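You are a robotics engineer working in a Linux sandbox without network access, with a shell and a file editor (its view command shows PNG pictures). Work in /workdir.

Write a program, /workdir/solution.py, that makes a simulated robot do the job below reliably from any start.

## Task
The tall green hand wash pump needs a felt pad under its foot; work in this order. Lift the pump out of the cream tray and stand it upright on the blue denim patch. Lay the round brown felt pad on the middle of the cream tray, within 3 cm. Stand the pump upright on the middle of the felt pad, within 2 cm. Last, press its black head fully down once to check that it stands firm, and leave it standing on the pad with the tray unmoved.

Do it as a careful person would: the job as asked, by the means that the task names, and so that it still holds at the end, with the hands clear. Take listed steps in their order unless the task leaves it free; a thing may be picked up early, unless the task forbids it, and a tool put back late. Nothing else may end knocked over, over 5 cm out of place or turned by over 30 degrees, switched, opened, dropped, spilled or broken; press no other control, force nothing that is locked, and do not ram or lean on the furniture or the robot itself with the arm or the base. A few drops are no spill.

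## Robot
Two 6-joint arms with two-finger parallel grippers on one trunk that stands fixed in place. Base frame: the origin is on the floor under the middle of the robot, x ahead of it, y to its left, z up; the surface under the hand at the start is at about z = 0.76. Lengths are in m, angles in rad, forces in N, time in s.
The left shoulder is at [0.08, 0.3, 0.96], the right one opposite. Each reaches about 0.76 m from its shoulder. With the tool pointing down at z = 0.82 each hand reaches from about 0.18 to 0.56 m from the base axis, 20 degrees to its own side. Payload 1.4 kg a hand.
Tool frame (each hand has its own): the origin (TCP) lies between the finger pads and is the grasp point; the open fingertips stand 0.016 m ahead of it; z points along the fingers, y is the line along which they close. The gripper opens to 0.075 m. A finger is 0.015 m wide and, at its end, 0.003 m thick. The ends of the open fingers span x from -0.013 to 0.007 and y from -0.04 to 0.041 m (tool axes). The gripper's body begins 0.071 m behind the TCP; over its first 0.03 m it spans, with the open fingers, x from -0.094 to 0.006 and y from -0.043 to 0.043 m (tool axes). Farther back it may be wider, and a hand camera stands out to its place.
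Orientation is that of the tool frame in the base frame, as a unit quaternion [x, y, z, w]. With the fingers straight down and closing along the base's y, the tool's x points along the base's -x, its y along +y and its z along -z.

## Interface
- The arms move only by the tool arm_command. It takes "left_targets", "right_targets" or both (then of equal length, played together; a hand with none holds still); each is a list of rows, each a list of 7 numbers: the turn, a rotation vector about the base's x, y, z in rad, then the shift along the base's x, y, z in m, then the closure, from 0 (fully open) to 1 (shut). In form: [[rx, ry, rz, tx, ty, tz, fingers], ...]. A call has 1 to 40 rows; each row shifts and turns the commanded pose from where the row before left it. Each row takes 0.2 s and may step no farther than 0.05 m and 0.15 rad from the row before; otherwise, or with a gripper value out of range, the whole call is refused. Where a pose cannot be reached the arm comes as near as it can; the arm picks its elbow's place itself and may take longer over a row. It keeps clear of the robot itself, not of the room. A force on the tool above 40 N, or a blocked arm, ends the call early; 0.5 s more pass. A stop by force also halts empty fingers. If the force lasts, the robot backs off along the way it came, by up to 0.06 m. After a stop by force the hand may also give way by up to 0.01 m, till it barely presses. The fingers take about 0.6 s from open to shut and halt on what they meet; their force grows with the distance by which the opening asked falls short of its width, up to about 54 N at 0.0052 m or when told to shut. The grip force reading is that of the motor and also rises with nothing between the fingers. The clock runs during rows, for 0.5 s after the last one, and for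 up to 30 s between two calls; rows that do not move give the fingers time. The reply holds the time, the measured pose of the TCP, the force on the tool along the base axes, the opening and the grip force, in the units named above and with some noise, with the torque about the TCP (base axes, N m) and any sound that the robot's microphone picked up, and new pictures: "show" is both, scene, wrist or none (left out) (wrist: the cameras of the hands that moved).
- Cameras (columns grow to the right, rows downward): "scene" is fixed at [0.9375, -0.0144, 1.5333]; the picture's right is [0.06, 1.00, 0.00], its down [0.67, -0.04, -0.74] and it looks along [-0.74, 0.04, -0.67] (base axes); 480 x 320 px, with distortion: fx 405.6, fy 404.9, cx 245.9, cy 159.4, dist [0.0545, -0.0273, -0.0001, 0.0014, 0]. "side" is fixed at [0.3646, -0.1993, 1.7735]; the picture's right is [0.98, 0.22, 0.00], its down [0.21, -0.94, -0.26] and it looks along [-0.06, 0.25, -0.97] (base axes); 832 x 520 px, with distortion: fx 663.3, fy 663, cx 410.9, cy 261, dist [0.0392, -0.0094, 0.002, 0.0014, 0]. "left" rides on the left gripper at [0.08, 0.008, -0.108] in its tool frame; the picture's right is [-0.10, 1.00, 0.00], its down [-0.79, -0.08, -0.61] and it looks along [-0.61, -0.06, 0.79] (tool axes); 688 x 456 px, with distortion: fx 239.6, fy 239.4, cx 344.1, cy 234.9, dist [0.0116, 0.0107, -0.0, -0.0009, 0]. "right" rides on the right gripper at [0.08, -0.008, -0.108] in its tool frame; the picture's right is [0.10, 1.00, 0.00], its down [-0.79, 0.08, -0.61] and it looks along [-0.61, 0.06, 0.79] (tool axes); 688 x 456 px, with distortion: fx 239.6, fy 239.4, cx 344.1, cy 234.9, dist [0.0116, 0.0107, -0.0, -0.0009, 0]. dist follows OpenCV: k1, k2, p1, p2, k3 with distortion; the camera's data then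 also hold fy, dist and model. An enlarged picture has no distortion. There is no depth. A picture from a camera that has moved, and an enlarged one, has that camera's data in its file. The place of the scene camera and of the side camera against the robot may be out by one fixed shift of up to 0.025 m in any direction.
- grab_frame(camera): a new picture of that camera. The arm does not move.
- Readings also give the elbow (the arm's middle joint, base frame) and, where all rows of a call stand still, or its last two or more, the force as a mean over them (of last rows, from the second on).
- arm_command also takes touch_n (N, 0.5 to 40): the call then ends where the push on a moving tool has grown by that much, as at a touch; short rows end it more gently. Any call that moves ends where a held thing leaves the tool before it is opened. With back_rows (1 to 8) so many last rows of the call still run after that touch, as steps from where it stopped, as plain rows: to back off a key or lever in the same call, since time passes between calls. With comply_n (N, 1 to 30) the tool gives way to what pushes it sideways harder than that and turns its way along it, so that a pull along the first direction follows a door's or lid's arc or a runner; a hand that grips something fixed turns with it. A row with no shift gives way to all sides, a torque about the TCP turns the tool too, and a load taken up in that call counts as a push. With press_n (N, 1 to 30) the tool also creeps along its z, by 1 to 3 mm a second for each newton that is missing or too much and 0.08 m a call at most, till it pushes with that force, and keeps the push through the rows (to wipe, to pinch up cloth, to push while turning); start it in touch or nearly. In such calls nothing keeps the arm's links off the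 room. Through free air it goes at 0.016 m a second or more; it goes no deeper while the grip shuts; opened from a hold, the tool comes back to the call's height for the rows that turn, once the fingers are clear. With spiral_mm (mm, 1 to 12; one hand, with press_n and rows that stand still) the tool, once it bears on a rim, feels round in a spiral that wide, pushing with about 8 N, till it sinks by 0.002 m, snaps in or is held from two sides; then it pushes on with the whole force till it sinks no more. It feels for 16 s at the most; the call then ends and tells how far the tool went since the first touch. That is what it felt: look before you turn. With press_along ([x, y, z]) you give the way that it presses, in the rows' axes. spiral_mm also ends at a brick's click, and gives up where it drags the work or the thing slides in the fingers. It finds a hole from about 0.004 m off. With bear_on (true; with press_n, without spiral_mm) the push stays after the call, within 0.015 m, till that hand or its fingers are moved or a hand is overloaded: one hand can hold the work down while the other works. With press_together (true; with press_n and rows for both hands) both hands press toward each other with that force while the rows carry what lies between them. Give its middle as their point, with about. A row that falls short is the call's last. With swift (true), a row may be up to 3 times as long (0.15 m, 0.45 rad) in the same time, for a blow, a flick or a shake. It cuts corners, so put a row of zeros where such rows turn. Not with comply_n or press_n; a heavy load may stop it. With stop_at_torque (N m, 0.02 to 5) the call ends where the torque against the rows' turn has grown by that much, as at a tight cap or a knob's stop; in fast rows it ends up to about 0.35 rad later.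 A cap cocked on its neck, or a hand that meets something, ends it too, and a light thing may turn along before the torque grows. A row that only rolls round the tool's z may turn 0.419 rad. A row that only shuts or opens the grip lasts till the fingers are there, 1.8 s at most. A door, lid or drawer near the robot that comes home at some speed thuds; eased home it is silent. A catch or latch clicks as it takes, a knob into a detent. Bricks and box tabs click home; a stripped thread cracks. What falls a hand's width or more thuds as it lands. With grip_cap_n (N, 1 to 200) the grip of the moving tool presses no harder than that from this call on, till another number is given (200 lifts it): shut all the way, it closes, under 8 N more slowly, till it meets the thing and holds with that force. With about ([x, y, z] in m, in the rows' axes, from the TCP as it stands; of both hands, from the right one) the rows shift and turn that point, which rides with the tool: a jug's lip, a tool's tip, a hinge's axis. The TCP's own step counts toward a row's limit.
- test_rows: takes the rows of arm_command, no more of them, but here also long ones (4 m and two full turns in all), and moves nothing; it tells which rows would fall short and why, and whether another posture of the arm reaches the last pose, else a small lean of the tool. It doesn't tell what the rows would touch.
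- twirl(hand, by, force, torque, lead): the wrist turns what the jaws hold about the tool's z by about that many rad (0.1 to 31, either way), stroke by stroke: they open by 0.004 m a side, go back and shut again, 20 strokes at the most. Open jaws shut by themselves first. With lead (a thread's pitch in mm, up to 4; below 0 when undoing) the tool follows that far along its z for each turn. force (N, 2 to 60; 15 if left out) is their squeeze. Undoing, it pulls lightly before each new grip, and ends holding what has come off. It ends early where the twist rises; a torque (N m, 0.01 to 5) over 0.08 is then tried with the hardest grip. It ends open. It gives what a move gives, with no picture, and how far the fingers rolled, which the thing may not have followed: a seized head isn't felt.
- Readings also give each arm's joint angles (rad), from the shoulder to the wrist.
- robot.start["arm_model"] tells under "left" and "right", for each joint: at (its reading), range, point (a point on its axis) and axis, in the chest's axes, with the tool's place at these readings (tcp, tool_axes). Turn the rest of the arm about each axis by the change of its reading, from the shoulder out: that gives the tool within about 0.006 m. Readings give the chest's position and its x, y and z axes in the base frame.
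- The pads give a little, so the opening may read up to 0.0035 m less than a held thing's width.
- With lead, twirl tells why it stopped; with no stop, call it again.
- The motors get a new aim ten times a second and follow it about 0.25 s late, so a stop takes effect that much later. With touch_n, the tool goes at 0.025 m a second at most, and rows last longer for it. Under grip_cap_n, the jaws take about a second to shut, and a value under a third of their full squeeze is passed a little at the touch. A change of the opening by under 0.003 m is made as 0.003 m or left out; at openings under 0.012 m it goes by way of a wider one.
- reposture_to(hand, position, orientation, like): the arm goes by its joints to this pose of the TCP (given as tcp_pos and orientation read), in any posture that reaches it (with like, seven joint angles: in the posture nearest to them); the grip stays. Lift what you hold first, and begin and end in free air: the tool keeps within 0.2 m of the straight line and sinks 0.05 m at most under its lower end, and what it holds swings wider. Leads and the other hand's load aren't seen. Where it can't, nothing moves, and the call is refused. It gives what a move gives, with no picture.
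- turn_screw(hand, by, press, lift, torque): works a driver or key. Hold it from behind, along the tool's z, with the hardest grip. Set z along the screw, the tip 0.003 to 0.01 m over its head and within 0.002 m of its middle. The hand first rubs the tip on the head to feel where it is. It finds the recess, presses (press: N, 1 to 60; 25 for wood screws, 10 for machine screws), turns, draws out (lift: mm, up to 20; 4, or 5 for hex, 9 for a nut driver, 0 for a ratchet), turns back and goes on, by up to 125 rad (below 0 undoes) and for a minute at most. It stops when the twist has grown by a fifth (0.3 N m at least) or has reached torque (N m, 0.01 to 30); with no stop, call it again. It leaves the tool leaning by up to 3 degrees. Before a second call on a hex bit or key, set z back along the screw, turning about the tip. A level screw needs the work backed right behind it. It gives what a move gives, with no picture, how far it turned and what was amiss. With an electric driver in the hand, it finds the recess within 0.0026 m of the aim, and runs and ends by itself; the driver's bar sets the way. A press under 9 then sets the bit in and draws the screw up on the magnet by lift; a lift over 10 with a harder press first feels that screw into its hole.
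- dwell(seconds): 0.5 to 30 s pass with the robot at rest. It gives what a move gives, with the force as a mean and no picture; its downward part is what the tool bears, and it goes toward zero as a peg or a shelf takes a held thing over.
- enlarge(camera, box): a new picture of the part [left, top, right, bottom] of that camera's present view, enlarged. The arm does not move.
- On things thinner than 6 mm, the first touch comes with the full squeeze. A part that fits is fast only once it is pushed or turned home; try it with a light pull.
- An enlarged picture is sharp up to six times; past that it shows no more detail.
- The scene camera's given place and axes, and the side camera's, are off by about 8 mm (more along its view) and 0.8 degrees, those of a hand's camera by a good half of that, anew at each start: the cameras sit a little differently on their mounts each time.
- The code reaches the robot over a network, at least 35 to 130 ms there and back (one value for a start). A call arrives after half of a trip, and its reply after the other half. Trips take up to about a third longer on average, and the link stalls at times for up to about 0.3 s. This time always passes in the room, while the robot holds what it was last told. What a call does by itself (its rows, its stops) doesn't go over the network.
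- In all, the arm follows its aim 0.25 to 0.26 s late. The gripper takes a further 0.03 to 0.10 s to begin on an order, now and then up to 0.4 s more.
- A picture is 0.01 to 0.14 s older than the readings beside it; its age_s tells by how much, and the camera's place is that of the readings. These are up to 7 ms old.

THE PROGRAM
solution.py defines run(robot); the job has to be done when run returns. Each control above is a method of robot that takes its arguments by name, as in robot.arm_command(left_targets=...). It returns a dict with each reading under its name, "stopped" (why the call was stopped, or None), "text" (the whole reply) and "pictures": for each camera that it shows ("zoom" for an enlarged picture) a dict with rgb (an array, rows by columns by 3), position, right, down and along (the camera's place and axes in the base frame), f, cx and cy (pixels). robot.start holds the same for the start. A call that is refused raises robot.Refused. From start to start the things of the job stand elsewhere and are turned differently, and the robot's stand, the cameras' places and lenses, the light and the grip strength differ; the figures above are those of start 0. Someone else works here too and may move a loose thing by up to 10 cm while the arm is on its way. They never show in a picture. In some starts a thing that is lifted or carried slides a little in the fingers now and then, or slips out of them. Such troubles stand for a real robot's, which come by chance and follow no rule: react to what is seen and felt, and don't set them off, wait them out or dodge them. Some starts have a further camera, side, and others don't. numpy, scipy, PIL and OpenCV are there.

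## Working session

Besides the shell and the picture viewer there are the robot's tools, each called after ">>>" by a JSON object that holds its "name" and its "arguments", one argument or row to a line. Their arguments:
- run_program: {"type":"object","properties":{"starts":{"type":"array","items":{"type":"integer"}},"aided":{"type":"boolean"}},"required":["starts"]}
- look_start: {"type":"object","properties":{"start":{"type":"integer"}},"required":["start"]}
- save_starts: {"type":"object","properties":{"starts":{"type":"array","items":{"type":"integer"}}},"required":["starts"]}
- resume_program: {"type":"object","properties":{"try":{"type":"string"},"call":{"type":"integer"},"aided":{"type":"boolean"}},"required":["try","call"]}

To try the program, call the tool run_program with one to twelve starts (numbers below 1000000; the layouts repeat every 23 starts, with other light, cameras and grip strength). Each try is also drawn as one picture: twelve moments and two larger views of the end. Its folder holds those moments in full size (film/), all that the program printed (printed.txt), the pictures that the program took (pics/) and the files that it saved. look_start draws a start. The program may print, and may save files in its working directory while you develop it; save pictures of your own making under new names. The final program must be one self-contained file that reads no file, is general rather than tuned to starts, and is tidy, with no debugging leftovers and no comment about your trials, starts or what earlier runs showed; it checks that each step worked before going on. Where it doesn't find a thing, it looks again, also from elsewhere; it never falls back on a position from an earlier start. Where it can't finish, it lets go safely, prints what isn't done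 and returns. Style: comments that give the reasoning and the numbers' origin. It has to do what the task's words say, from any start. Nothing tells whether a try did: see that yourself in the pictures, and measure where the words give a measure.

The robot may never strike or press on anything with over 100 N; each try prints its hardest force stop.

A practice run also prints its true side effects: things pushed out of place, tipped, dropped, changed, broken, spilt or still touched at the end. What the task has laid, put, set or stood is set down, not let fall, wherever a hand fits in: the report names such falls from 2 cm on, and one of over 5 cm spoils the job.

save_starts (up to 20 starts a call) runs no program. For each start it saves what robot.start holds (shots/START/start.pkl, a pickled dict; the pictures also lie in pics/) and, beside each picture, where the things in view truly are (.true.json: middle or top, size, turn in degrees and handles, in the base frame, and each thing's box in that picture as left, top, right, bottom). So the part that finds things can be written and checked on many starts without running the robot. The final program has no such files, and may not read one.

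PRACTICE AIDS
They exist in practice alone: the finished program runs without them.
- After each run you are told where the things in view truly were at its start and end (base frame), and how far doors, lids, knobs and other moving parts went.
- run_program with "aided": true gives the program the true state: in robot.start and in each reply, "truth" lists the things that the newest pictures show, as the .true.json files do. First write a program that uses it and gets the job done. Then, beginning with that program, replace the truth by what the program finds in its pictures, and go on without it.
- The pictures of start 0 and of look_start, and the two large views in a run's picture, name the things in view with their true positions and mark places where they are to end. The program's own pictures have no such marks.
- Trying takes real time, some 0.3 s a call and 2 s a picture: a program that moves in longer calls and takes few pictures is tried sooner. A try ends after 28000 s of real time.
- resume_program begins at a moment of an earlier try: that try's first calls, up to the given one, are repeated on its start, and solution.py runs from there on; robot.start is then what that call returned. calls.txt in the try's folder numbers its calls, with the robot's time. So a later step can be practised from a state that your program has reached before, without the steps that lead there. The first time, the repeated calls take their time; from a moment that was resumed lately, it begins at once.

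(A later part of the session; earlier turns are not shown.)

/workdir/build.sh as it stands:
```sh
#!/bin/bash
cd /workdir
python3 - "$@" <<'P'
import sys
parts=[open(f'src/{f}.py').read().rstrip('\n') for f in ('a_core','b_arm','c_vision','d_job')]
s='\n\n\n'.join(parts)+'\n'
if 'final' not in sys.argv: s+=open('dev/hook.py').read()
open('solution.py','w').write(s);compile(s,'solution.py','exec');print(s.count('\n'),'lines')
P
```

>>> {"name": "run_program", "arguments": {
  "starts": [111,110,117,118,119,120],
  "aided": true
}}

```text
start 111: the program ran to its end; ended at 262 s after 225 calls; force stops 0; side effects: none; picture: runs/040_start111/film.png
truly, at the start (base frame, m): hand wash pump middle [0.485, 0.1, 0.84], turned 90.0 degrees; denim patch middle [0.482, -0.168, 0.763], its own corners [[0.569, -0.22, 0.763], [0.555, -0.103, 0.765], [0.398, -0.118, 0.763], [0.412, -0.235, 0.763]], 100% lying open; felt pad middle [0.503, 0.332, 0.762], turned 138.0 degrees; guest tray middle [0.485, 0.1, 0.777], turned 90.0 degrees; hand wash pump head middle [0.492, 0.1, 0.939], slid to -0.0 (shut 0.0, open 0.013); red wool cake middle [0.456, 0.45, 0.79], turned -90.0 degrees; sewing machine foot lifter middle [0.676, -0.303, 0.943], turned to 40.0 degrees (shut 0.0, open 40.0); wool winder crank middle [0.529, 0.61, 0.829], turned to 0.0 degrees (shut 0.0, open 180.0); sewing machine middle [0.676, -0.48, 0.899], turned -90.0 degrees; wool winder spindle middle [0.586, 0.61, 0.873], turned to 0.0 degrees (shut 0.0, open 90.0); button press lever middle [0.679, 0.148, 1.082], turned to 0.0 degrees (shut 0.0, open 66.0); button press ram middle [0.751, 0.179, 0.937], slid to 0.0 (shut 0.0, open 0.076); white bobbin middle [0.736, -0.17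, 0.766], turned 90.0 degrees; sewing machine switch middle [0.618, -0.62, 0.85], turned to -7.0 degrees (shut -7.0, open 7.0); blue thread spool middle [0.716, -0.09, 0.781], turned 90.0 degrees; bare steel bobbin middle [0.786, -0.21, 0.766], turned 90.0 degrees
truly, at the end (base frame, m): hand wash pump middle [0.484, 0.105, 0.844], turned 95.0 degrees; denim patch middle [0.482, -0.168, 0.763], its own corners [[0.569, -0.22, 0.763], [0.555, -0.103, 0.765], [0.398, -0.118, 0.763], [0.412, -0.235, 0.763]], 100% lying open; felt pad middle [0.484, 0.109, 0.766], turned 108.0 degrees; guest tray middle [0.485, 0.1, 0.777], turned 90.0 degrees; hand wash pump head middle [0.49, 0.105, 0.943], slid to -0.0 (shut 0.0, open 0.013); red wool cake middle [0.456, 0.45, 0.79], turned -90.0 degrees; brass thimble middle [0.676, -0.01, 0.771], turned 90.0 degrees; button press lever middle [0.679, 0.148, 1.082], turned to 0.0 degrees (shut 0.0, open 66.0); blue thread spool middle [0.716, -0.09, 0.781], turned 90.0 degrees; sewing machine foot lifter middle [0.676, -0.303, 0.943], turned to 40.0 degrees (shut 0.0, open 40.0); sewing machine sew key middle [0.636, -0.348, 0.925], slid to -0.0 (shut 0.0, open 0.002); button press ram middle [0.751, 0.179, 0.937], slid to 0.0 (shut 0.0, open 0.076)
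truly, parts that move: hand wash pump head slides from 0 (shut) to 13 (open) mm: -0 at the start, -0 to 13 on the way, -0 at the end; sewing machine foot lifter turns from 0 (shut) to 40 (open) degrees: 40 at the start, 40 to 40 on the way, 40 at the end; wool winder crank turns from 0 (shut) to 180 (open) degrees: 0 at the start, 0 to 0 on the way, 0 at the end; wool winder spindle turns from 0 (shut) to 90 (open) degrees: 0 at the start, 0 to 0 on the way, 0 at the end; button press lever turns from 0 (shut) to 66 (open) degrees: 0 at the start, 0 to 0 on the way, 0 at the end; button press ram slides from 0 (shut) to 76 (open) mm: 0 at the start, 0 to 0 on the way, 0 at the end; sewing machine switch turns from -7 (shut) to 7 (open) degrees: -7 at the start, -7 to -7 on the way, -7 at the end; bobbin winder switch turns from -7 (shut) to 7 (open) degrees: -7 at the start, -7 to -7 on the way, -7 at the end
DROP [510.  151.2]
Setback: dropped for the test.
Finished.
calls 225 pics 64 time 261.1

start 110: the program ran to its end; ended at 284 s after 248 calls; force stops 0; side effects: none; picture: runs/040_start110/film.png
truly, at the start (base frame, m): hand wash pump middle [0.485, 0.1, 0.84], turned 90.0 degrees; denim patch middle [0.482, -0.168, 0.763], its own corners [[0.569, -0.22, 0.763], [0.555, -0.103, 0.765], [0.398, -0.118, 0.763], [0.412, -0.235, 0.763]], 100% lying open; felt pad middle [0.556, 0.254, 0.762], turned -69.0 degrees; guest tray middle [0.485, 0.1, 0.777], turned 90.0 degrees; hand wash pump head middle [0.492, 0.1, 0.939], slid to -0.0 (shut 0.0, open 0.013); red wool cake middle [0.456, 0.45, 0.79], turned -90.0 degrees; sewing machine foot lifter middle [0.676, -0.303, 0.943], turned to 40.0 degrees (shut 0.0, open 40.0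); sewing machine presser foot middle [0.678, -0.348, 0.852], slid to 0.016 (shut 0.0, open 0.016); wool winder crank middle [0.529, 0.61, 0.829], turned to 0.0 degrees (shut 0.0, open 180.0); sewing machine middle [0.676, -0.48, 0.899], turned -90.0 degrees; wool winder spindle middle [0.586, 0.61, 0.873], turned to 0.0 degrees (shut 0.0, open 90.0); button press lever middle [0.679, 0.148, 1.082], turned to 0.0 degrees (shut 0.0, open 66.0); button press ram middle [0.751, 0.179, 0.937], slid to 0.0 (shut 0.0, open 0.076); white bobbin middle [0.736, -0.17, 0.766], turned 90.0 degrees; sewing machine switch middle [0.618, -0.62, 0.85], turned to -7.0 degrees (shut -7.0, open 7.0); blue thread spool middle [0.716, -0.09, 0.781], turned 90.0 degrees
truly, at the end (base frame, m): hand wash pump middle [0.492, 0.111, 0.844], turned 101.0 degrees; denim patch middle [0.482, -0.168, 0.763], its own corners [[0.569, -0.22, 0.763], [0.555, -0.103, 0.765], [0.398, -0.118, 0.763], [0.412, -0.235, 0.763]], 100% lying open; felt pad middle [0.493, 0.108, 0.766], turned -170.0 degrees; guest tray middle [0.485, 0.1, 0.777], turned 90.0 degrees; hand wash pump head middle [0.498, 0.112, 0.943], slid to -0.0 (shut 0.0, open 0.013); red wool cake middle [0.456, 0.45, 0.79], turned -90.0 degrees; brass thimble middle [0.676, -0.01, 0.771], turned 90.0 degrees; button press lever middle [0.679, 0.148, 1.082], turned to 0.0 degrees (shut 0.0, open 66.0); blue thread spool middle [0.716, -0.09, 0.781], turned 90.0 degrees; sewing machine foot lifter middle [0.676, -0.303, 0.943], turned to 40.0 degrees (shut 0.0, open 40.0); sewing machine sew key middle [0.636, -0.348, 0.925], slid to -0.0 (shut 0.0, open 0.002); button press ram middle [0.751, 0.179, 0.937], slid to 0.0 (shut 0.0,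 open 0.076)
truly, parts that move: hand wash pump head slides from 0 (shut) to 13 (open) mm: -0 at the start, -0 to 13 on the way, -0 at the end; sewing machine foot lifter turns from 0 (shut) to 40 (open) degrees: 40 at the start, 40 to 40 on the way, 40 at the end; sewing machine presser foot slides from 0 (shut) to 16 (open) mm: 16 at the start, 16 to 16 on the way, 16 at the end; wool winder crank turns from 0 (shut) to 180 (open) degrees: 0 at the start, 0 to 0 on the way, 0 at the end; wool winder spindle turns from 0 (shut) to 90 (open) degrees: 0 at the start, 0 to 0 on the way, 0 at the end; button press lever turns from 0 (shut) to 66 (open) degrees: 0 at the start, 0 to 0 on the way, 0 at the end; button press ram slides from 0 (shut) to 76 (open) mm: 0 at the start, 0 to 0 on the way, 0 at the end; sewing machine switch turns from -7 (shut) to 7 (open) degrees: -7 at the start, -7 to -7 on the way, -7 at the end
Setback: the right arm was stopped: stopped in row 8 (right hand): the held thing left the tool; the commanded pose is now the measured one.
DROP [496.9 143. ]
Setback: dropped for the test.
Finished.
calls 248 pics 70 time 283.2

start 117: the program ran to its end; ended at 328 s after 282 calls; force stops 0; side effects: none; picture: runs/040_start117/film.png
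truly, at the start (base frame, m): hand wash pump middle [0.485, 0.05, 0.84], turned 90.0 degrees; denim patch middle [0.482, -0.218, 0.763], its own corners [[0.569, -0.27, 0.763], [0.555, -0.153, 0.765], [0.398, -0.168, 0.763], [0.412, -0.285, 0.763]], 100% lying open; felt pad middle [0.535, 0.208, 0.762], turned 11.0 degrees; guest tray middle [0.485, 0.05, 0.777], turned 90.0 degrees; hand wash pump head middle [0.492, 0.05, 0.939], slid to -0.0 (shut 0.0, open 0.013); red wool cake middle [0.456, 0.4, 0.79], turned -90.0 degrees; sewing machine sew key middle [0.636, -0.398, 0.925], slid to -0.0 (shut 0.0, open 0.002); sewing machine foot lifter middle [0.676, -0.353, 0.943], turned to 40.0 degrees (shut 0.0, open 40.0); sewing machine presser foot middle [0.678, -0.398, 0.852], slid to 0.016 (shut 0.0, open 0.016); wool winder crank middle [0.529, 0.56, 0.829], turned to 0.0 degrees (shut 0.0, open 180.0); wool winder spindle middle [0.586, 0.56, 0.873], turned to 0.0 degrees (shut 0.0, open 90.0); white bobbin middle [0.736, -0.22, 0.766], turned 90.0 degrees; blue thread spool middle [0.716, -0.14, 0.781], turned 90.0 degrees; sewing machine middle [0.676, -0.53, 0.899], turned -90.0 degrees; brass thimble middle [0.676, -0.06, 0.771], turned 90.0 degrees; button press lever middle [0.679, 0.098, 1.082], turned to 0.0 degrees (shut 0.0, open 66.0)
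truly, at the end (base frame, m): hand wash pump middle [0.475, 0.051, 0.844], turned 91.0 degrees; denim patch middle [0.482, -0.218, 0.763], its own corners [[0.569, -0.27, 0.763], [0.555, -0.153, 0.765], [0.398, -0.168, 0.763], [0.412, -0.285, 0.763]], 100% lying open; felt pad middle [0.475, 0.048, 0.766], turned 39.0 degrees; guest tray middle [0.485, 0.049, 0.777], turned 90.0 degrees; hand wash pump head middle [0.483, 0.052, 0.943], slid to -0.0 (shut 0.0, open 0.013); red wool cake middle [0.456, 0.4, 0.79], turned -90.0 degrees; button press lever middle [0.679, 0.098, 1.082], turned to 0.0 degrees (shut 0.0, open 66.0); brass thimble middle [0.676, -0.06, 0.771], turned 90.0 degrees; button press ram middle [0.751, 0.129, 0.937], slid to 0.0 (shut 0.0, open 0.076); blue thread spool middle [0.716, -0.14, 0.781], turned 90.0 degrees; sewing machine foot lifter middle [0.676, -0.353, 0.943], turned to 40.0 degrees (shut 0.0, open 40.0); sewing machine sew key middle [0.636, -0.398, 0.925], slid to -0.0 (shut 0.0, open 0.002)
truly, parts that move: hand wash pump head slides from 0 (shut) to 13 (open) mm: -0 at the start, -0 to 13 on the way, -0 at the end; sewing machine sew key slides from 0 (shut) to 2 (open) mm: -0 at the start, -0 to -0 on the way, -0 at the end; sewing machine foot lifter turns from 0 (shut) to 40 (open) degrees: 40 at the start, 40 to 40 on the way, 40 at the end; sewing machine presser foot slides from 0 (shut) to 16 (open) mm: 16 at the start, 16 to 16 on the way, 16 at the end; wool winder crank turns from 0 (shut) to 180 (open) degrees: 0 at the start, 0 to 0 on the way, 0 at the end; wool winder spindle turns from 0 (shut) to 90 (open) degrees: 0 at the start, 0 to 0 on the way, 0 at the end; button press lever turns from 0 (shut) to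 66 (open) degrees: 0 at the start, 0 to 0 on the way, 0 at the end; sewing machine switch turns from -7 (shut) to 7 (open) degrees: -7 at the start, -7 to -7 on the way, -7 at the end
DROP [508.1  72.8]
Setback: dropped for the test.
Finished.
calls 282 pics 70 time 327.8

start 118: the program ran to its end; ended at 224 s after 199 calls; force stops 0; side effects: none; picture: runs/040_start118/film.png
truly, at the start (base frame, m): hand wash pump middle [0.435, 0.05, 0.84], turned 90.0 degrees; denim patch middle [0.432, -0.218, 0.763], its own corners [[0.519, -0.27, 0.763], [0.505, -0.153, 0.765], [0.348, -0.168, 0.763], [0.362, -0.285, 0.763]], 100% lying open; felt pad middle [0.461, 0.237, 0.762], turned -60.0 degrees; guest tray middle [0.435, 0.05, 0.777], turned 90.0 degrees; hand wash pump head middle [0.442, 0.05, 0.939], slid to -0.0 (shut 0.0, open 0.013); red wool cake middle [0.406, 0.4, 0.79], turned -90.0 degrees; sewing machine sew key middle [0.586, -0.398, 0.925], slid to -0.0 (shut 0.0, open 0.002); sewing machine foot lifter middle [0.626, -0.353, 0.943], turned to 40.0 degrees (shut 0.0, open 40.0); sewing machine presser foot middle [0.628, -0.398, 0.852], slid to 0.016 (shut 0.0, open 0.016); wool winder crank middle [0.479, 0.56, 0.829], turned to 0.0 degrees (shut 0.0, open 180.0); wool winder spindle middle [0.536, 0.56, 0.873], turned to 0.0 degrees (shut 0.0, open 90.0); white bobbin middle [0.686, -0.22, 0.766], turned 90.0 degrees; blue thread spool middle [0.666, -0.14, 0.781], turned 90.0 degrees; sewing machine middle [0.626, -0.53, 0.899], turned -90.0 degrees; button press ram middle [0.701, 0.129, 0.937], slid to 0.0 (shut 0.0, open 0.076); brass thimble middle [0.626, -0.06, 0.771], turned 90.0 degrees
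truly, at the end (base frame, m): hand wash pump middle [0.432, 0.062, 0.844], turned 92.0 degrees; denim patch middle [0.432, -0.218, 0.763], its own corners [[0.519, -0.27, 0.763], [0.505, -0.153, 0.765], [0.348, -0.168, 0.763], [0.362, -0.285, 0.763]], 100% lying open; felt pad middle [0.434, 0.061, 0.766], turned -105.0 degrees; guest tray middle [0.435, 0.05, 0.777], turned 90.0 degrees; hand wash pump head middle [0.438, 0.062, 0.943], slid to -0.0 (shut 0.0, open 0.013); red wool cake middle [0.406, 0.4, 0.79], turned -90.0 degrees; button press lever middle [0.629, 0.098, 1.082], turned to 0.0 degrees (shut 0.0, open 66.0); brass thimble middle [0.626, -0.06, 0.771], turned 90.0 degrees; blue thread spool middle [0.666, -0.14, 0.781], turned 90.0 degrees; button press ram middle [0.701, 0.129, 0.937], slid to 0.0 (shut 0.0, open 0.076); sewing machine foot lifter middle [0.626, -0.353, 0.943], turned to 40.0 degrees (shut 0.0, open 40.0); sewing machine sew key middle [0.586, -0.398, 0.925], slid to -0.0 (shut 0.0, open 0.002)
truly, parts that move: hand wash pump head slides from 0 (shut) to 13 (open) mm: -0 at the start, -0 to 13 on the way, -0 at the end; sewing machine sew key slides from 0 (shut) to 2 (open) mm: -0 at the start, -0 to -0 on the way, -0 at the end; sewing machine foot lifter turns from 0 (shut) to 40 (open) degrees: 40 at the start, 40 to 40 on the way, 40 at the end; sewing machine presser foot slides from 0 (shut) to 16 (open) mm: 16 at the start, 16 to 16 on the way, 16 at the end; wool winder crank turns from 0 (shut) to 180 (open) degrees: 0 at the start, 0 to 0 on the way, 0 at the end; wool winder spindle turns from 0 (shut) to 90 (open) degrees: 0 at the start, 0 to 0 on the way, 0 at the end; button press ram slides from 0 (shut) to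 76 (open) mm: 0 at the start, 0 to 0 on the way, 0 at the end; button press lever turns from 0 (shut) to 66 (open) degrees: 0 at the start, 0 to 0 on the way, 0 at the end
DROP [459.1  98.9]
Setback: dropped for the test.
Finished.
calls 199 pics 60 time 223.9

start 119: the program ran to its end; ended at 334 s after 274 calls; force stops 0; side effects: none; picture: runs/040_start119/film.png
truly, at the start (base frame, m): hand wash pump middle [0.485, 0.05, 0.84], turned 90.0 degrees; denim patch middle [0.482, -0.218, 0.763], its own corners [[0.569, -0.27, 0.763], [0.555, -0.153, 0.765], [0.398, -0.168, 0.763], [0.412, -0.285, 0.763]], 100% lying open; felt pad middle [0.467, 0.201, 0.762], turned 74.0 degrees; guest tray middle [0.485, 0.05, 0.777], turned 90.0 degrees; hand wash pump head middle [0.492, 0.05, 0.939], slid to -0.0 (shut 0.0, open 0.013); red wool cake middle [0.456, 0.4, 0.79], turned -90.0 degrees; sewing machine sew key middle [0.636, -0.398, 0.925], slid to -0.0 (shut 0.0, open 0.002); sewing machine foot lifter middle [0.676, -0.353, 0.943], turned to 40.0 degrees (shut 0.0, open 40.0); wool winder crank middle [0.529, 0.56, 0.829], turned to 0.0 degrees (shut 0.0, open 180.0); sewing machine presser foot middle [0.678, -0.398, 0.852], slid to 0.016 (shut 0.0, open 0.016); wool winder spindle middle [0.586, 0.56, 0.873], turned to 0.0 degrees (shut 0.0, open 90.0); white bobbin middle [0.736, -0.22, 0.766], turned 90.0 degrees; blue thread spool middle [0.716, -0.14, 0.781], turned 90.0 degrees; sewing machine middle [0.676, -0.53, 0.899], turned -90.0 degrees; brass thimble middle [0.676, -0.06, 0.771], turned 90.0 degrees; button press ram middle [0.751, 0.129, 0.937], slid to 0.0 (shut 0.0, open 0.076)
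truly, at the end (base frame, m): hand wash pump middle [0.489, 0.053, 0.844], turned 110.0 degrees; denim patch middle [0.482, -0.218, 0.763], its own corners [[0.569, -0.27, 0.763], [0.555, -0.153, 0.765], [0.398, -0.168, 0.763], [0.412, -0.285, 0.763]], 100% lying open; felt pad middle [0.49, 0.054, 0.766], turned -143.0 degrees; guest tray middle [0.486, 0.049, 0.777], turned 90.0 degrees; hand wash pump head middle [0.495, 0.055, 0.943], slid to -0.0 (shut 0.0, open 0.013); red wool cake middle [0.456, 0.4, 0.79], turned -90.0 degrees; button press lever middle [0.679, 0.098, 1.082], turned to 0.0 degrees (shut 0.0, open 66.0); brass thimble middle [0.676, -0.06, 0.771], turned 90.0 degrees; blue thread spool middle [0.716, -0.14, 0.781], turned 90.0 degrees; sewing machine foot lifter middle [0.676, -0.353, 0.943], turned to 40.0 degrees (shut 0.0, open 40.0); button press ram middle [0.751, 0.129, 0.937], slid to 0.0 (shut 0.0, open 0.076); sewing machine sew key middle [0.636, -0.398, 0.925], slid to -0.0 (shut 0.0, open 0.002)
truly, parts that move: hand wash pump head slides from 0 (shut) to 13 (open) mm: -0 at the start, -0 to 13 on the way, -0 at the end; sewing machine sew key slides from 0 (shut) to 2 (open) mm: -0 at the start, -0 to -0 on the way, -0 at the end; sewing machine foot lifter turns from 0 (shut) to 40 (open) degrees: 40 at the start, 40 to 40 on the way, 40 at the end; wool winder crank turns from 0 (shut) to 180 (open) degrees: 0 at the start, 0 to 0 on the way, 0 at the end; sewing machine presser foot slides from 0 (shut) to 16 (open) mm: 16 at the start, 16 to 16 on the way, 16 at the end; wool winder spindle turns from 0 (shut) to 90 (open) degrees: 0 at the start, 0 to 0 on the way, 0 at the end; button press ram slides from 0 (shut)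 to 76 (open) mm: 0 at the start, 0 to 0 on the way, 0 at the end; button press lever turns from 0 (shut) to 66 (open) degrees: 0 at the start, 0 to 0 on the way, 0 at the end
DROP [466.6 147.7]
Setback: dropped for the test.
Setback: can't see the pad.
Setback: the right arm was stopped: stopped in row 8 (right hand): the held thing left the tool; the commanded pose is now the measured one.
Finished.
calls 274 pics 78 time 333.9

start 120: the program ran to its end; ended at 258 s after 236 calls; force stops 0; side effects: none; picture: runs/040_start120/film.png
truly, at the start (base frame, m): hand wash pump middle [0.485, 0.05, 0.84], turned 90.0 degrees; denim patch middle [0.482, -0.218, 0.763], its own corners [[0.569, -0.27, 0.763], [0.555, -0.153, 0.765], [0.398, -0.168, 0.763], [0.412, -0.285, 0.763]], 100% lying open; felt pad middle [0.5, 0.219, 0.762], turned -129.0 degrees; guest tray middle [0.485, 0.05, 0.777], turned 90.0 degrees; hand wash pump head middle [0.492, 0.05, 0.939], slid to -0.0 (shut 0.0, open 0.013); red wool cake middle [0.456, 0.4, 0.79], turned -90.0 degrees; sewing machine sew key middle [0.636, -0.398, 0.925], slid to -0.0 (shut 0.0, open 0.002); sewing machine needle bar middle [0.664, -0.398, 0.88], slid to 0.0003 (shut 0.0, open 0.015); sewing machine foot lifter middle [0.676, -0.353, 0.943], turned to 40.0 degrees (shut 0.0, open 40.0); wool winder crank middle [0.529, 0.56, 0.829], turned to 0.0 degrees (shut 0.0, open 180.0); sewing machine presser foot middle [0.678, -0.398, 0.852], slid to 0.016 (shut 0.0, open 0.016); wool winder spindle middle [0.586, 0.56, 0.873], turned to 0.0 degrees (shut 0.0, open 90.0); white bobbin middle [0.736, -0.22, 0.766], turned 90.0 degrees; blue thread spool middle [0.716, -0.14, 0.781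], turned 90.0 degrees; sewing machine middle [0.676, -0.53, 0.899], turned -90.0 degrees; brass thimble middle [0.676, -0.06, 0.771], turned 90.0 degrees
truly, at the end (base frame, m): hand wash pump middle [0.482, 0.054, 0.844], turned 90.0 degrees; denim patch middle [0.482, -0.218, 0.763], its own corners [[0.569, -0.27, 0.763], [0.555, -0.153, 0.765], [0.398, -0.168, 0.763], [0.412, -0.285, 0.763]], 100% lying open; felt pad middle [0.485, 0.055, 0.766], turned -175.0 degrees; guest tray middle [0.485, 0.051, 0.777], turned 90.0 degrees; hand wash pump head middle [0.487, 0.053, 0.943], slid to -0.0 (shut 0.0, open 0.013); red wool cake middle [0.456, 0.4, 0.79], turned -90.0 degrees; button press lever middle [0.679, 0.098, 1.082], turned to 0.0 degrees (shut 0.0, open 66.0); brass thimble middle [0.676, -0.06, 0.771], turned 90.0 degrees; blue thread spool middle [0.716, -0.14, 0.781], turned 90.0 degrees; button press ram middle [0.751, 0.129, 0.937], slid to 0.0 (shut 0.0, open 0.076); sewing machine foot lifter middle [0.676, -0.353, 0.943], turned to 40.0 degrees (shut 0.0, open 40.0); sewing machine sew key middle [0.636, -0.398, 0.925], slid to -0.0 (shut 0.0, open 0.002)
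truly, parts that move: hand wash pump head slides from 0 (shut) to 13 (open) mm: -0 at the start, -0 to 13 on the way, -0 at the end; sewing machine sew key slides from 0 (shut) to 2 (open) mm: -0 at the start, -0 to -0 on the way, -0 at the end; sewing machine needle bar slides from 0 (shut) to 15 (open) mm: 0.3 at the start, 0.3 to 0.3 on the way, 0.3 at the end; sewing machine foot lifter turns from 0 (shut) to 40 (open) degrees: 40 at the start, 40 to 40 on the way, 40 at the end; wool winder crank turns from 0 (shut) to 180 (open) degrees: 0 at the start, 0 to 0 on the way, 0 at the end; sewing machine presser foot slides from 0 (shut) to 16 (open) mm: 16 at the start, 16 to 16 on the way, 16 at the end; wool winder spindle turns from 0 (shut) to 90 (open) degrees: 0 at the start, 0 to 0 on the way, 0 at the end; button press lever turns from 0 (shut) to 66 (open) degrees: 0 at the start, 0 to 0 on the way, 0 at the end
DROP [476.3 122.8]
Setback: dropped for the test.
Finished.
calls 236 pics 63 time 257.7
```

```bash
cd /workdir && ./build.sh final && wc -l solution.py && awk 'length>120' src/*.py && mkdir -p /tmp/imp && cd /tmp/imp && python3 -c "import runpy; runpy.run_path('/workdir/solution.py')" && echo ok && ls /workdir
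```

```text
1322 lines
1322 solution.py
ok
build.sh
dev
pics
runs
shots
solution.py
src
src_v1
src_v2
src_v3
src_v4
src_v5
src_v6
src_v7
start0
```

```bash
cd /workdir && cat src/a_core.py src/b_arm.py
```

```text
"""Put the felt pad under the hand wash pump, then try the pump on it.

The right hand moves the pump; the left hand lays the pad and presses the head.

The arms read some degrees off and the fixed cameras up to 0.025 m, while the
pump only stands on the small pad within about 0.006 m of its middle.  So the
work is steered by the hands' own cameras.  Outlines of the things are fitted to
each picture, which gives their places and, since they rest level on the table,
the errors of the arm's joints as well.  The arms are also soft and their force
reading is mostly friction, so a touch is told from the tool's not following,
and forces are set by leading the joints by load over stiffness.

Lengths are in m, angles in rad, forces in N; the things' sizes are measured ones.
"""

import copy
from functools import cached_property

import cv2
import numpy as np
from scipy.linalg import block_diag
from scipy.spatial.transform import Rotation

UP = np.array([0.0, 0.0, 1.0])
TABLE = 0.76
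WORK_AREA = np.array([0.29, -0.42]), np.array([0.70, 0.48])     # the part of the table that the hands reach
OVERHEAD = TABLE + 0.225     # a TCP this high has fingers and camera above the standing pump


class Setback(Exception):
    """A step has gone wrong; with the hands free again it can be tried anew."""


class Undone(Setback):
    """What the step before achieved no longer holds, so the job goes back to that one."""


# Colour cues: weights on log(R, G, B), only ever compared across an edge, which
# cancels exposure and colour cast.  Then the step that counts as a full edge
# (about half of what the thing shows against wood) and how much the edge counts.
GREEN = np.array([-1.0, 1.5, -0.5, 0.15, 1.0])
PALE = np.array([-1.0, 0.0, 1.0, 0.10, 1.0])
CREAM = np.array([-0.4, 0.0, 1.0, 0.10, 1.0])
BRIGHT = np.array([0.33, 0.33, 0.33, 0.12, 1.0])
ABOVE_BLACK = np.array([0.33, 0.33, 0.33, 0.6, 1.0])    # green against the collar steps by 0.6 or more
DARK = np.array([-0.33, -0.33, -0.33, 0.25, 1.0])
FAINT = np.array([1, 1, 1, 1, 0.3])     # factor for an edge that doesn't show from everywhere
BLUE = 0.3      # against wood, denim has at least 0.36 more log(B/G), and the cream tray at most 0.23


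def unit(v):
    return v / (np.linalg.norm(v, axis=-1, keepdims=True) + 1e-12)


def turn(rotvec):
    return cv2.Rodrigues(np.asarray(rotvec, float))[0]


def turn_between(start, end):
    return Rotation.from_matrix(end @ start.T).as_rotvec()


def heading(angle):
    """Level unit vector(s) at this angle from the base's x."""
    return np.stack([np.cos(angle), np.sin(angle), np.zeros_like(angle)], -1)


def tool_axes(yaw, lean):
    """Fingers down, then leant toward the heading yaw; the jaws stay level."""
    return turn([0, 0, yaw]) @ turn([0, np.pi - lean, 0])


class Chain:
    """An arm's kinematics, from the model that the robot gives at the start."""

    JOINTS = [0, 1, 3, 4, 5, 6]     # of the seven readings, the third never moves

    def __init__(self, start, side):
        model, chest = start["arm_model"][side], np.array(start["chest position"])
        self.at = np.array(model["at"])[self.JOINTS]
        self.points = np.array(model["point"])[self.JOINTS] + chest
        self.axes = unit(np.array(model["axis"])[self.JOINTS])
        self.limits = np.array(model["range"])[self.JOINTS]
        self.tcp = np.array(model["tcp"]) + chest
        self.tool = Rotation.from_matrix(np.array(model["tool_axes"]).T).as_matrix()

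    def forward(self, joints):
        """TCP, tool axes and the Jacobian (shift rows, then turn rows)."""
        frame, origin, axes, points = np.eye(3), np.zeros(3), [], []
        for axis, point, angle in zip(self.axes, self.points, joints - self.at):
            axes.append(frame @ axis)
            points.append(frame @ point + origin)
            frame = frame @ turn(axis * angle)
            origin = points[-1] - frame @ point
        tcp = frame @ self.tcp + origin
        jacobian = np.vstack([np.cross(axes, tcp - np.array(points)).T, np.array(axes).T])
        return tcp, frame @ self.tool, jacobian

    def inverse(self, pos, axes, joints):
        """Joint angles near the given ones that reach the pose."""
        for _ in range(40):
            tcp, tool, jacobian = self.forward(joints)
            miss = np.r_[pos - tcp, turn_between(tool, axes)]
            if np.abs(miss).max() < 1e-6:
                break
            step = np.linalg.solve(jacobian.T @ jacobian + 1e-5 * np.eye(6), jacobian.T @ miss)
            joints = joints + step * min(1.0, 0.3 / np.abs(step).max())
        return joints

    def spare(self, joints):
        """How far (rad) the arm is from its nearest joint limit or an end of the elbow's use."""
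        straight, folded = 0.6, 2.9     # past these the arm is at full stretch or meets itself
        return min((joints - self.limits[:, 0]).min(), (self.limits[:, 1] - joints).min(),
                   joints[2] - straight, folded - joints[2])

    def shifted(self, joints, pos, axes, change):
        """Where a pose reached at these joint angles goes when they change."""
        pos0, axes0, _ = self.forward(joints)
        pos1, axes1, _ = self.forward(joints + change)
        return pos + pos1 - pos0, axes1 @ axes0.T @ axes
class Arm:
    """One arm: what it reads, how that differs from the truth, and how to place it exactly."""

    WIDEST = 0.075
    # Motor torque (N m) per radian that a joint lags its command, from the force and joint readings.
    STIFFNESS = np.array([80, 80, 80, 10, 10, 10])
    # Friction holds each joint at least this far (rad) behind its command.
    PLAY = np.array([0.003, 0.007, 0.007, 0.006, 0.004, 0.004])
    # The tool truly lies 2 to 6 degrees from its reading, mostly owing to the wrist joints.
    UNCALIBRATED = np.diag(np.radians([1, 1, 1, 3, 3, 3]) ** 2)

    def __init__(self, robot, side):
        self.robot, self.side, self.chain = robot, side, Chain(robot.start, side)
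        self.closure = 0.0
        self.load = 0.0                     # upward force (N) that the tool is told to exert
        self.play = np.zeros(6)             # +1 or -1: the way each joint last moved
        self.mount_error = np.zeros(3)      # true less given place of the camera, in the tool's axes
        self.take_readings(robot.start)
        self.offset = np.zeros(6)           # true less read joint angles
        self.doubt, self.calibrated_at = self.UNCALIBRATED, self.joints

    def take_readings(self, reply):
        self.joints = np.array(reply[self.side + "_joint angles"])[Chain.JOINTS]
        self.read = (np.array(reply[self.side + "_tcp_pos"]),
                     Rotation.from_quat(reply[self.side + "_orientation"]).as_matrix())
        self.width = reply[self.side + "_width"]

    @property
    def pose(self):
        return self.chain.shifted(self.joints, *self.read, self.offset)

    @property
    def pos(self):
        return self.pose[0]

    def doubt_at(self, joints):
        """Covariance of the offsets; they drift by about half a degree per radian of travel."""
        travel = min(np.abs(joints - self.calibrated_at).max(), 1.0)
        return self.doubt + np.eye(6) * (0.001 ** 2 + (0.01 * travel) ** 2)

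    def adopt(self, view):
        self.offset, self.doubt, self.calibrated_at = view.offset, view.doubt, view.joints

    def view(self):
        return View(self, self.robot.grab_frame(camera=self.side)["pictures"][self.side])

    def bearing(self, point):
        """Heading from the shoulder to a point: along it the arm reaches farthest."""
        x, y, _ = point - self.chain.points[0]
        return np.arctan2(y, x)

    def spare(self, pos, axes):
        """Room (rad) that the joints have left at a pose; negative if it is out of reach."""
        joints = self.chain.inverse(pos, axes, self.joints + self.offset)
        reached = np.linalg.norm(self.chain.forward(joints)[0] - pos) < 0.001
        return self.chain.spare(joints - self.offset) if reached else -1.0

    def send(self, steps, **options):
        """Play rows; False if they fell short of a pose that is out of reach."""
        rows = [[*map(float, step), float(self.closure)] for step in steps]
        try:
            reply = self.robot.arm_command(**{self.side + "_targets": rows}, **options)
        except self.robot.Refused as refusal:
            raise Setback(f"the {self.side} arm refused a move: {refusal}") from refusal
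        self.take_readings(reply)
        if reply["stopped"]:
            self.load = 0.0     # a stop sets the command back to where the tool is
            raise Setback(f"the {self.side} arm was stopped: {reply['stopped']}")
        return not any("out of reach" in key for key in reply)

    def open_to(self, width):
        self.closure = 1 - width / self.WIDEST
        self.send(np.zeros((2, 6)))

    def shut(self, force):
        self.closure = 1.0
        self.send(np.zeros((4, 6)), grip_cap_n=force)

    def lead(self, joints):
        """How far (rad) the command has to be ahead of these joint angles to hold them."""
        return self.chain.forward(joints)[2][2] * self.load / self.STIFFNESS + self.PLAY * self.play

    def give(self):
        """Shift (m) and turn (rad) of the tool for each newton that pushes it up."""
        jacobian = self.chain.forward(self.joints)[2]
        return jacobian @ (jacobian[2] / self.STIFFNESS)

    def hardest_push(self):
        """The most (N) that it can push down here: with the tool 0.4 rad off its command it counts as blocked."""
        return 0.36 / np.linalg.norm(self.give()[3:])

    def rows_to(self, pos, axes, pace, load):
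        """Rows for one straight, eased move to a true pose, at most pace metres each.

        Rows shift the command, not the tool, so whatever else the command
        leads by is kept, and repeating a move removes what error is left.
        """
        true = self.joints + self.offset
        (now, now_axes), (model, model_axes, _) = self.pose, self.chain.forward(true)
        change = self.chain.inverse(pos + model - now, axes @ now_axes.T @ model_axes, true) - true
        start, start_axes = self.chain.shifted(self.joints, *self.read, self.lead(self.joints))
        # A joint that reverses must first cross its play.
        arriving = np.linalg.lstsq(self.chain.forward(true + change)[2],
                                   np.r_[pos - now, turn_between(now_axes, axes)], rcond=None)[0]
        self.play = np.where(np.abs(change) > 0.0015, np.sign(arriving), self.play)
        self.load = load
        end, end_axes = self.chain.shifted(self.joints, *self.read, change + self.lead(self.joints + change))
        swing, shift = turn_between(start_axes, end_axes), end - start
        count = min(38, 1 + int(1.5 * max(np.linalg.norm(shift), np.linalg.norm(swing) / 3.5) / pace))
        time = np.linspace(0, 1, count + 1)
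        shares = np.r_[np.diff(time * time * (3 - 2 * time)), 0]
        return np.outer(shares, np.r_[swing, shift])

    def move(self, pos, axes, pace=0.035, load=None):
        """One move; if it runs into something, the arm goes back to where it came from."""
        start, start_load = self.pose, self.load
        try:
            return self.send(self.rows_to(pos, axes, pace, start_load if load is None else load))
        except Setback as stop:
            if "held thing" not in str(stop):
                self.send(self.rows_to(*start, pace, start_load))
            raise

    def go(self, pos, axes, within=0.008, pace=0.035, load=None):
        """Move to a true pose and correct until the tool is within this distance of it."""
        start = self.pose
        for corrections in range(6):
            in_reach = self.move(pos, axes, pace, load)
            now, now_axes = self.pose
            miss = np.linalg.norm(pos - now)
            if not in_reach or (miss < within and np.linalg.norm(turn_between(now_axes, axes)) < 0.01 + 3 * within):
                break
            if corrections and miss > 0.016:    # friction leaves 0.013 at the most
                self.move(*start, pace)
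                raise Setback(f"something is in the {self.side} hand's way")

    def travel(self, pos, axes, pump, within=0.008):
        """Go to a pose, by way of overhead if the pump's place is near the straight way.

        Otherwise the hand stays low, clear of whatever overhangs the table.
        """
        now, now_axes = self.pose
        near = np.linalg.norm((np.linspace(now, pos, 10) - pump)[:, :2], axis=1).min() < 0.2
        if near and np.linalg.norm((pos - now)[:2]) > 0.04:
            if now[2] < OVERHEAD - 0.02:
                self.move(np.r_[now[:2], OVERHEAD], now_axes)
            if pos[2] < OVERHEAD - 0.02:
                self.move(np.r_[pos[:2], OVERHEAD], axes)
        self.go(pos, axes, within)

    def touch_down(self, pos, axes, force, below=0.015):
        """Sink onto what is at pos, or up to this far below it, and rest this force (N) on it.

        False if nothing is there.  The force reading is mostly friction at
        these loads, so the touch shows as a step that the tool doesn't follow.
        From there on only the load is raised, as further steps would bend the
        wrist and shove the thing underneath.  A tool that sinks under the
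        load was merely held up by friction.
        """
        step, load, push, sinking = 0.002, self.load, 0.0, True
        self.move(pos + 3 * step * UP, axes, 0.01)
        while sinking or push < force:
            height = self.pos[2]
            if height < pos[2] - below:
                self.load = load
                return False
            if sinking:
                if push == 0:
                    place, axes = self.pose
                push, self.load = 0.0, load
                self.move(np.r_[place[:2], height - step], axes)
            else:
                push = min(force, 2 * push + step / self.give()[2])
                self.move(*self.pose, load=load - push)
            sinking = height - self.pos[2] > step / 2
        return True

    def lift_off(self, height, load=0.0, steps=8):
        """Take the push off, then go straight up until the tool has truly risen by this much."""
        goal = self.pos[2] + height
        self.move(*self.pose, load=load)
        for _ in range(steps):
            pos, axes = self.pose
            if pos[2] < goal:
                self.move(pos + max(goal - pos[2], 0.001) * UP, axes, 0.01)
```

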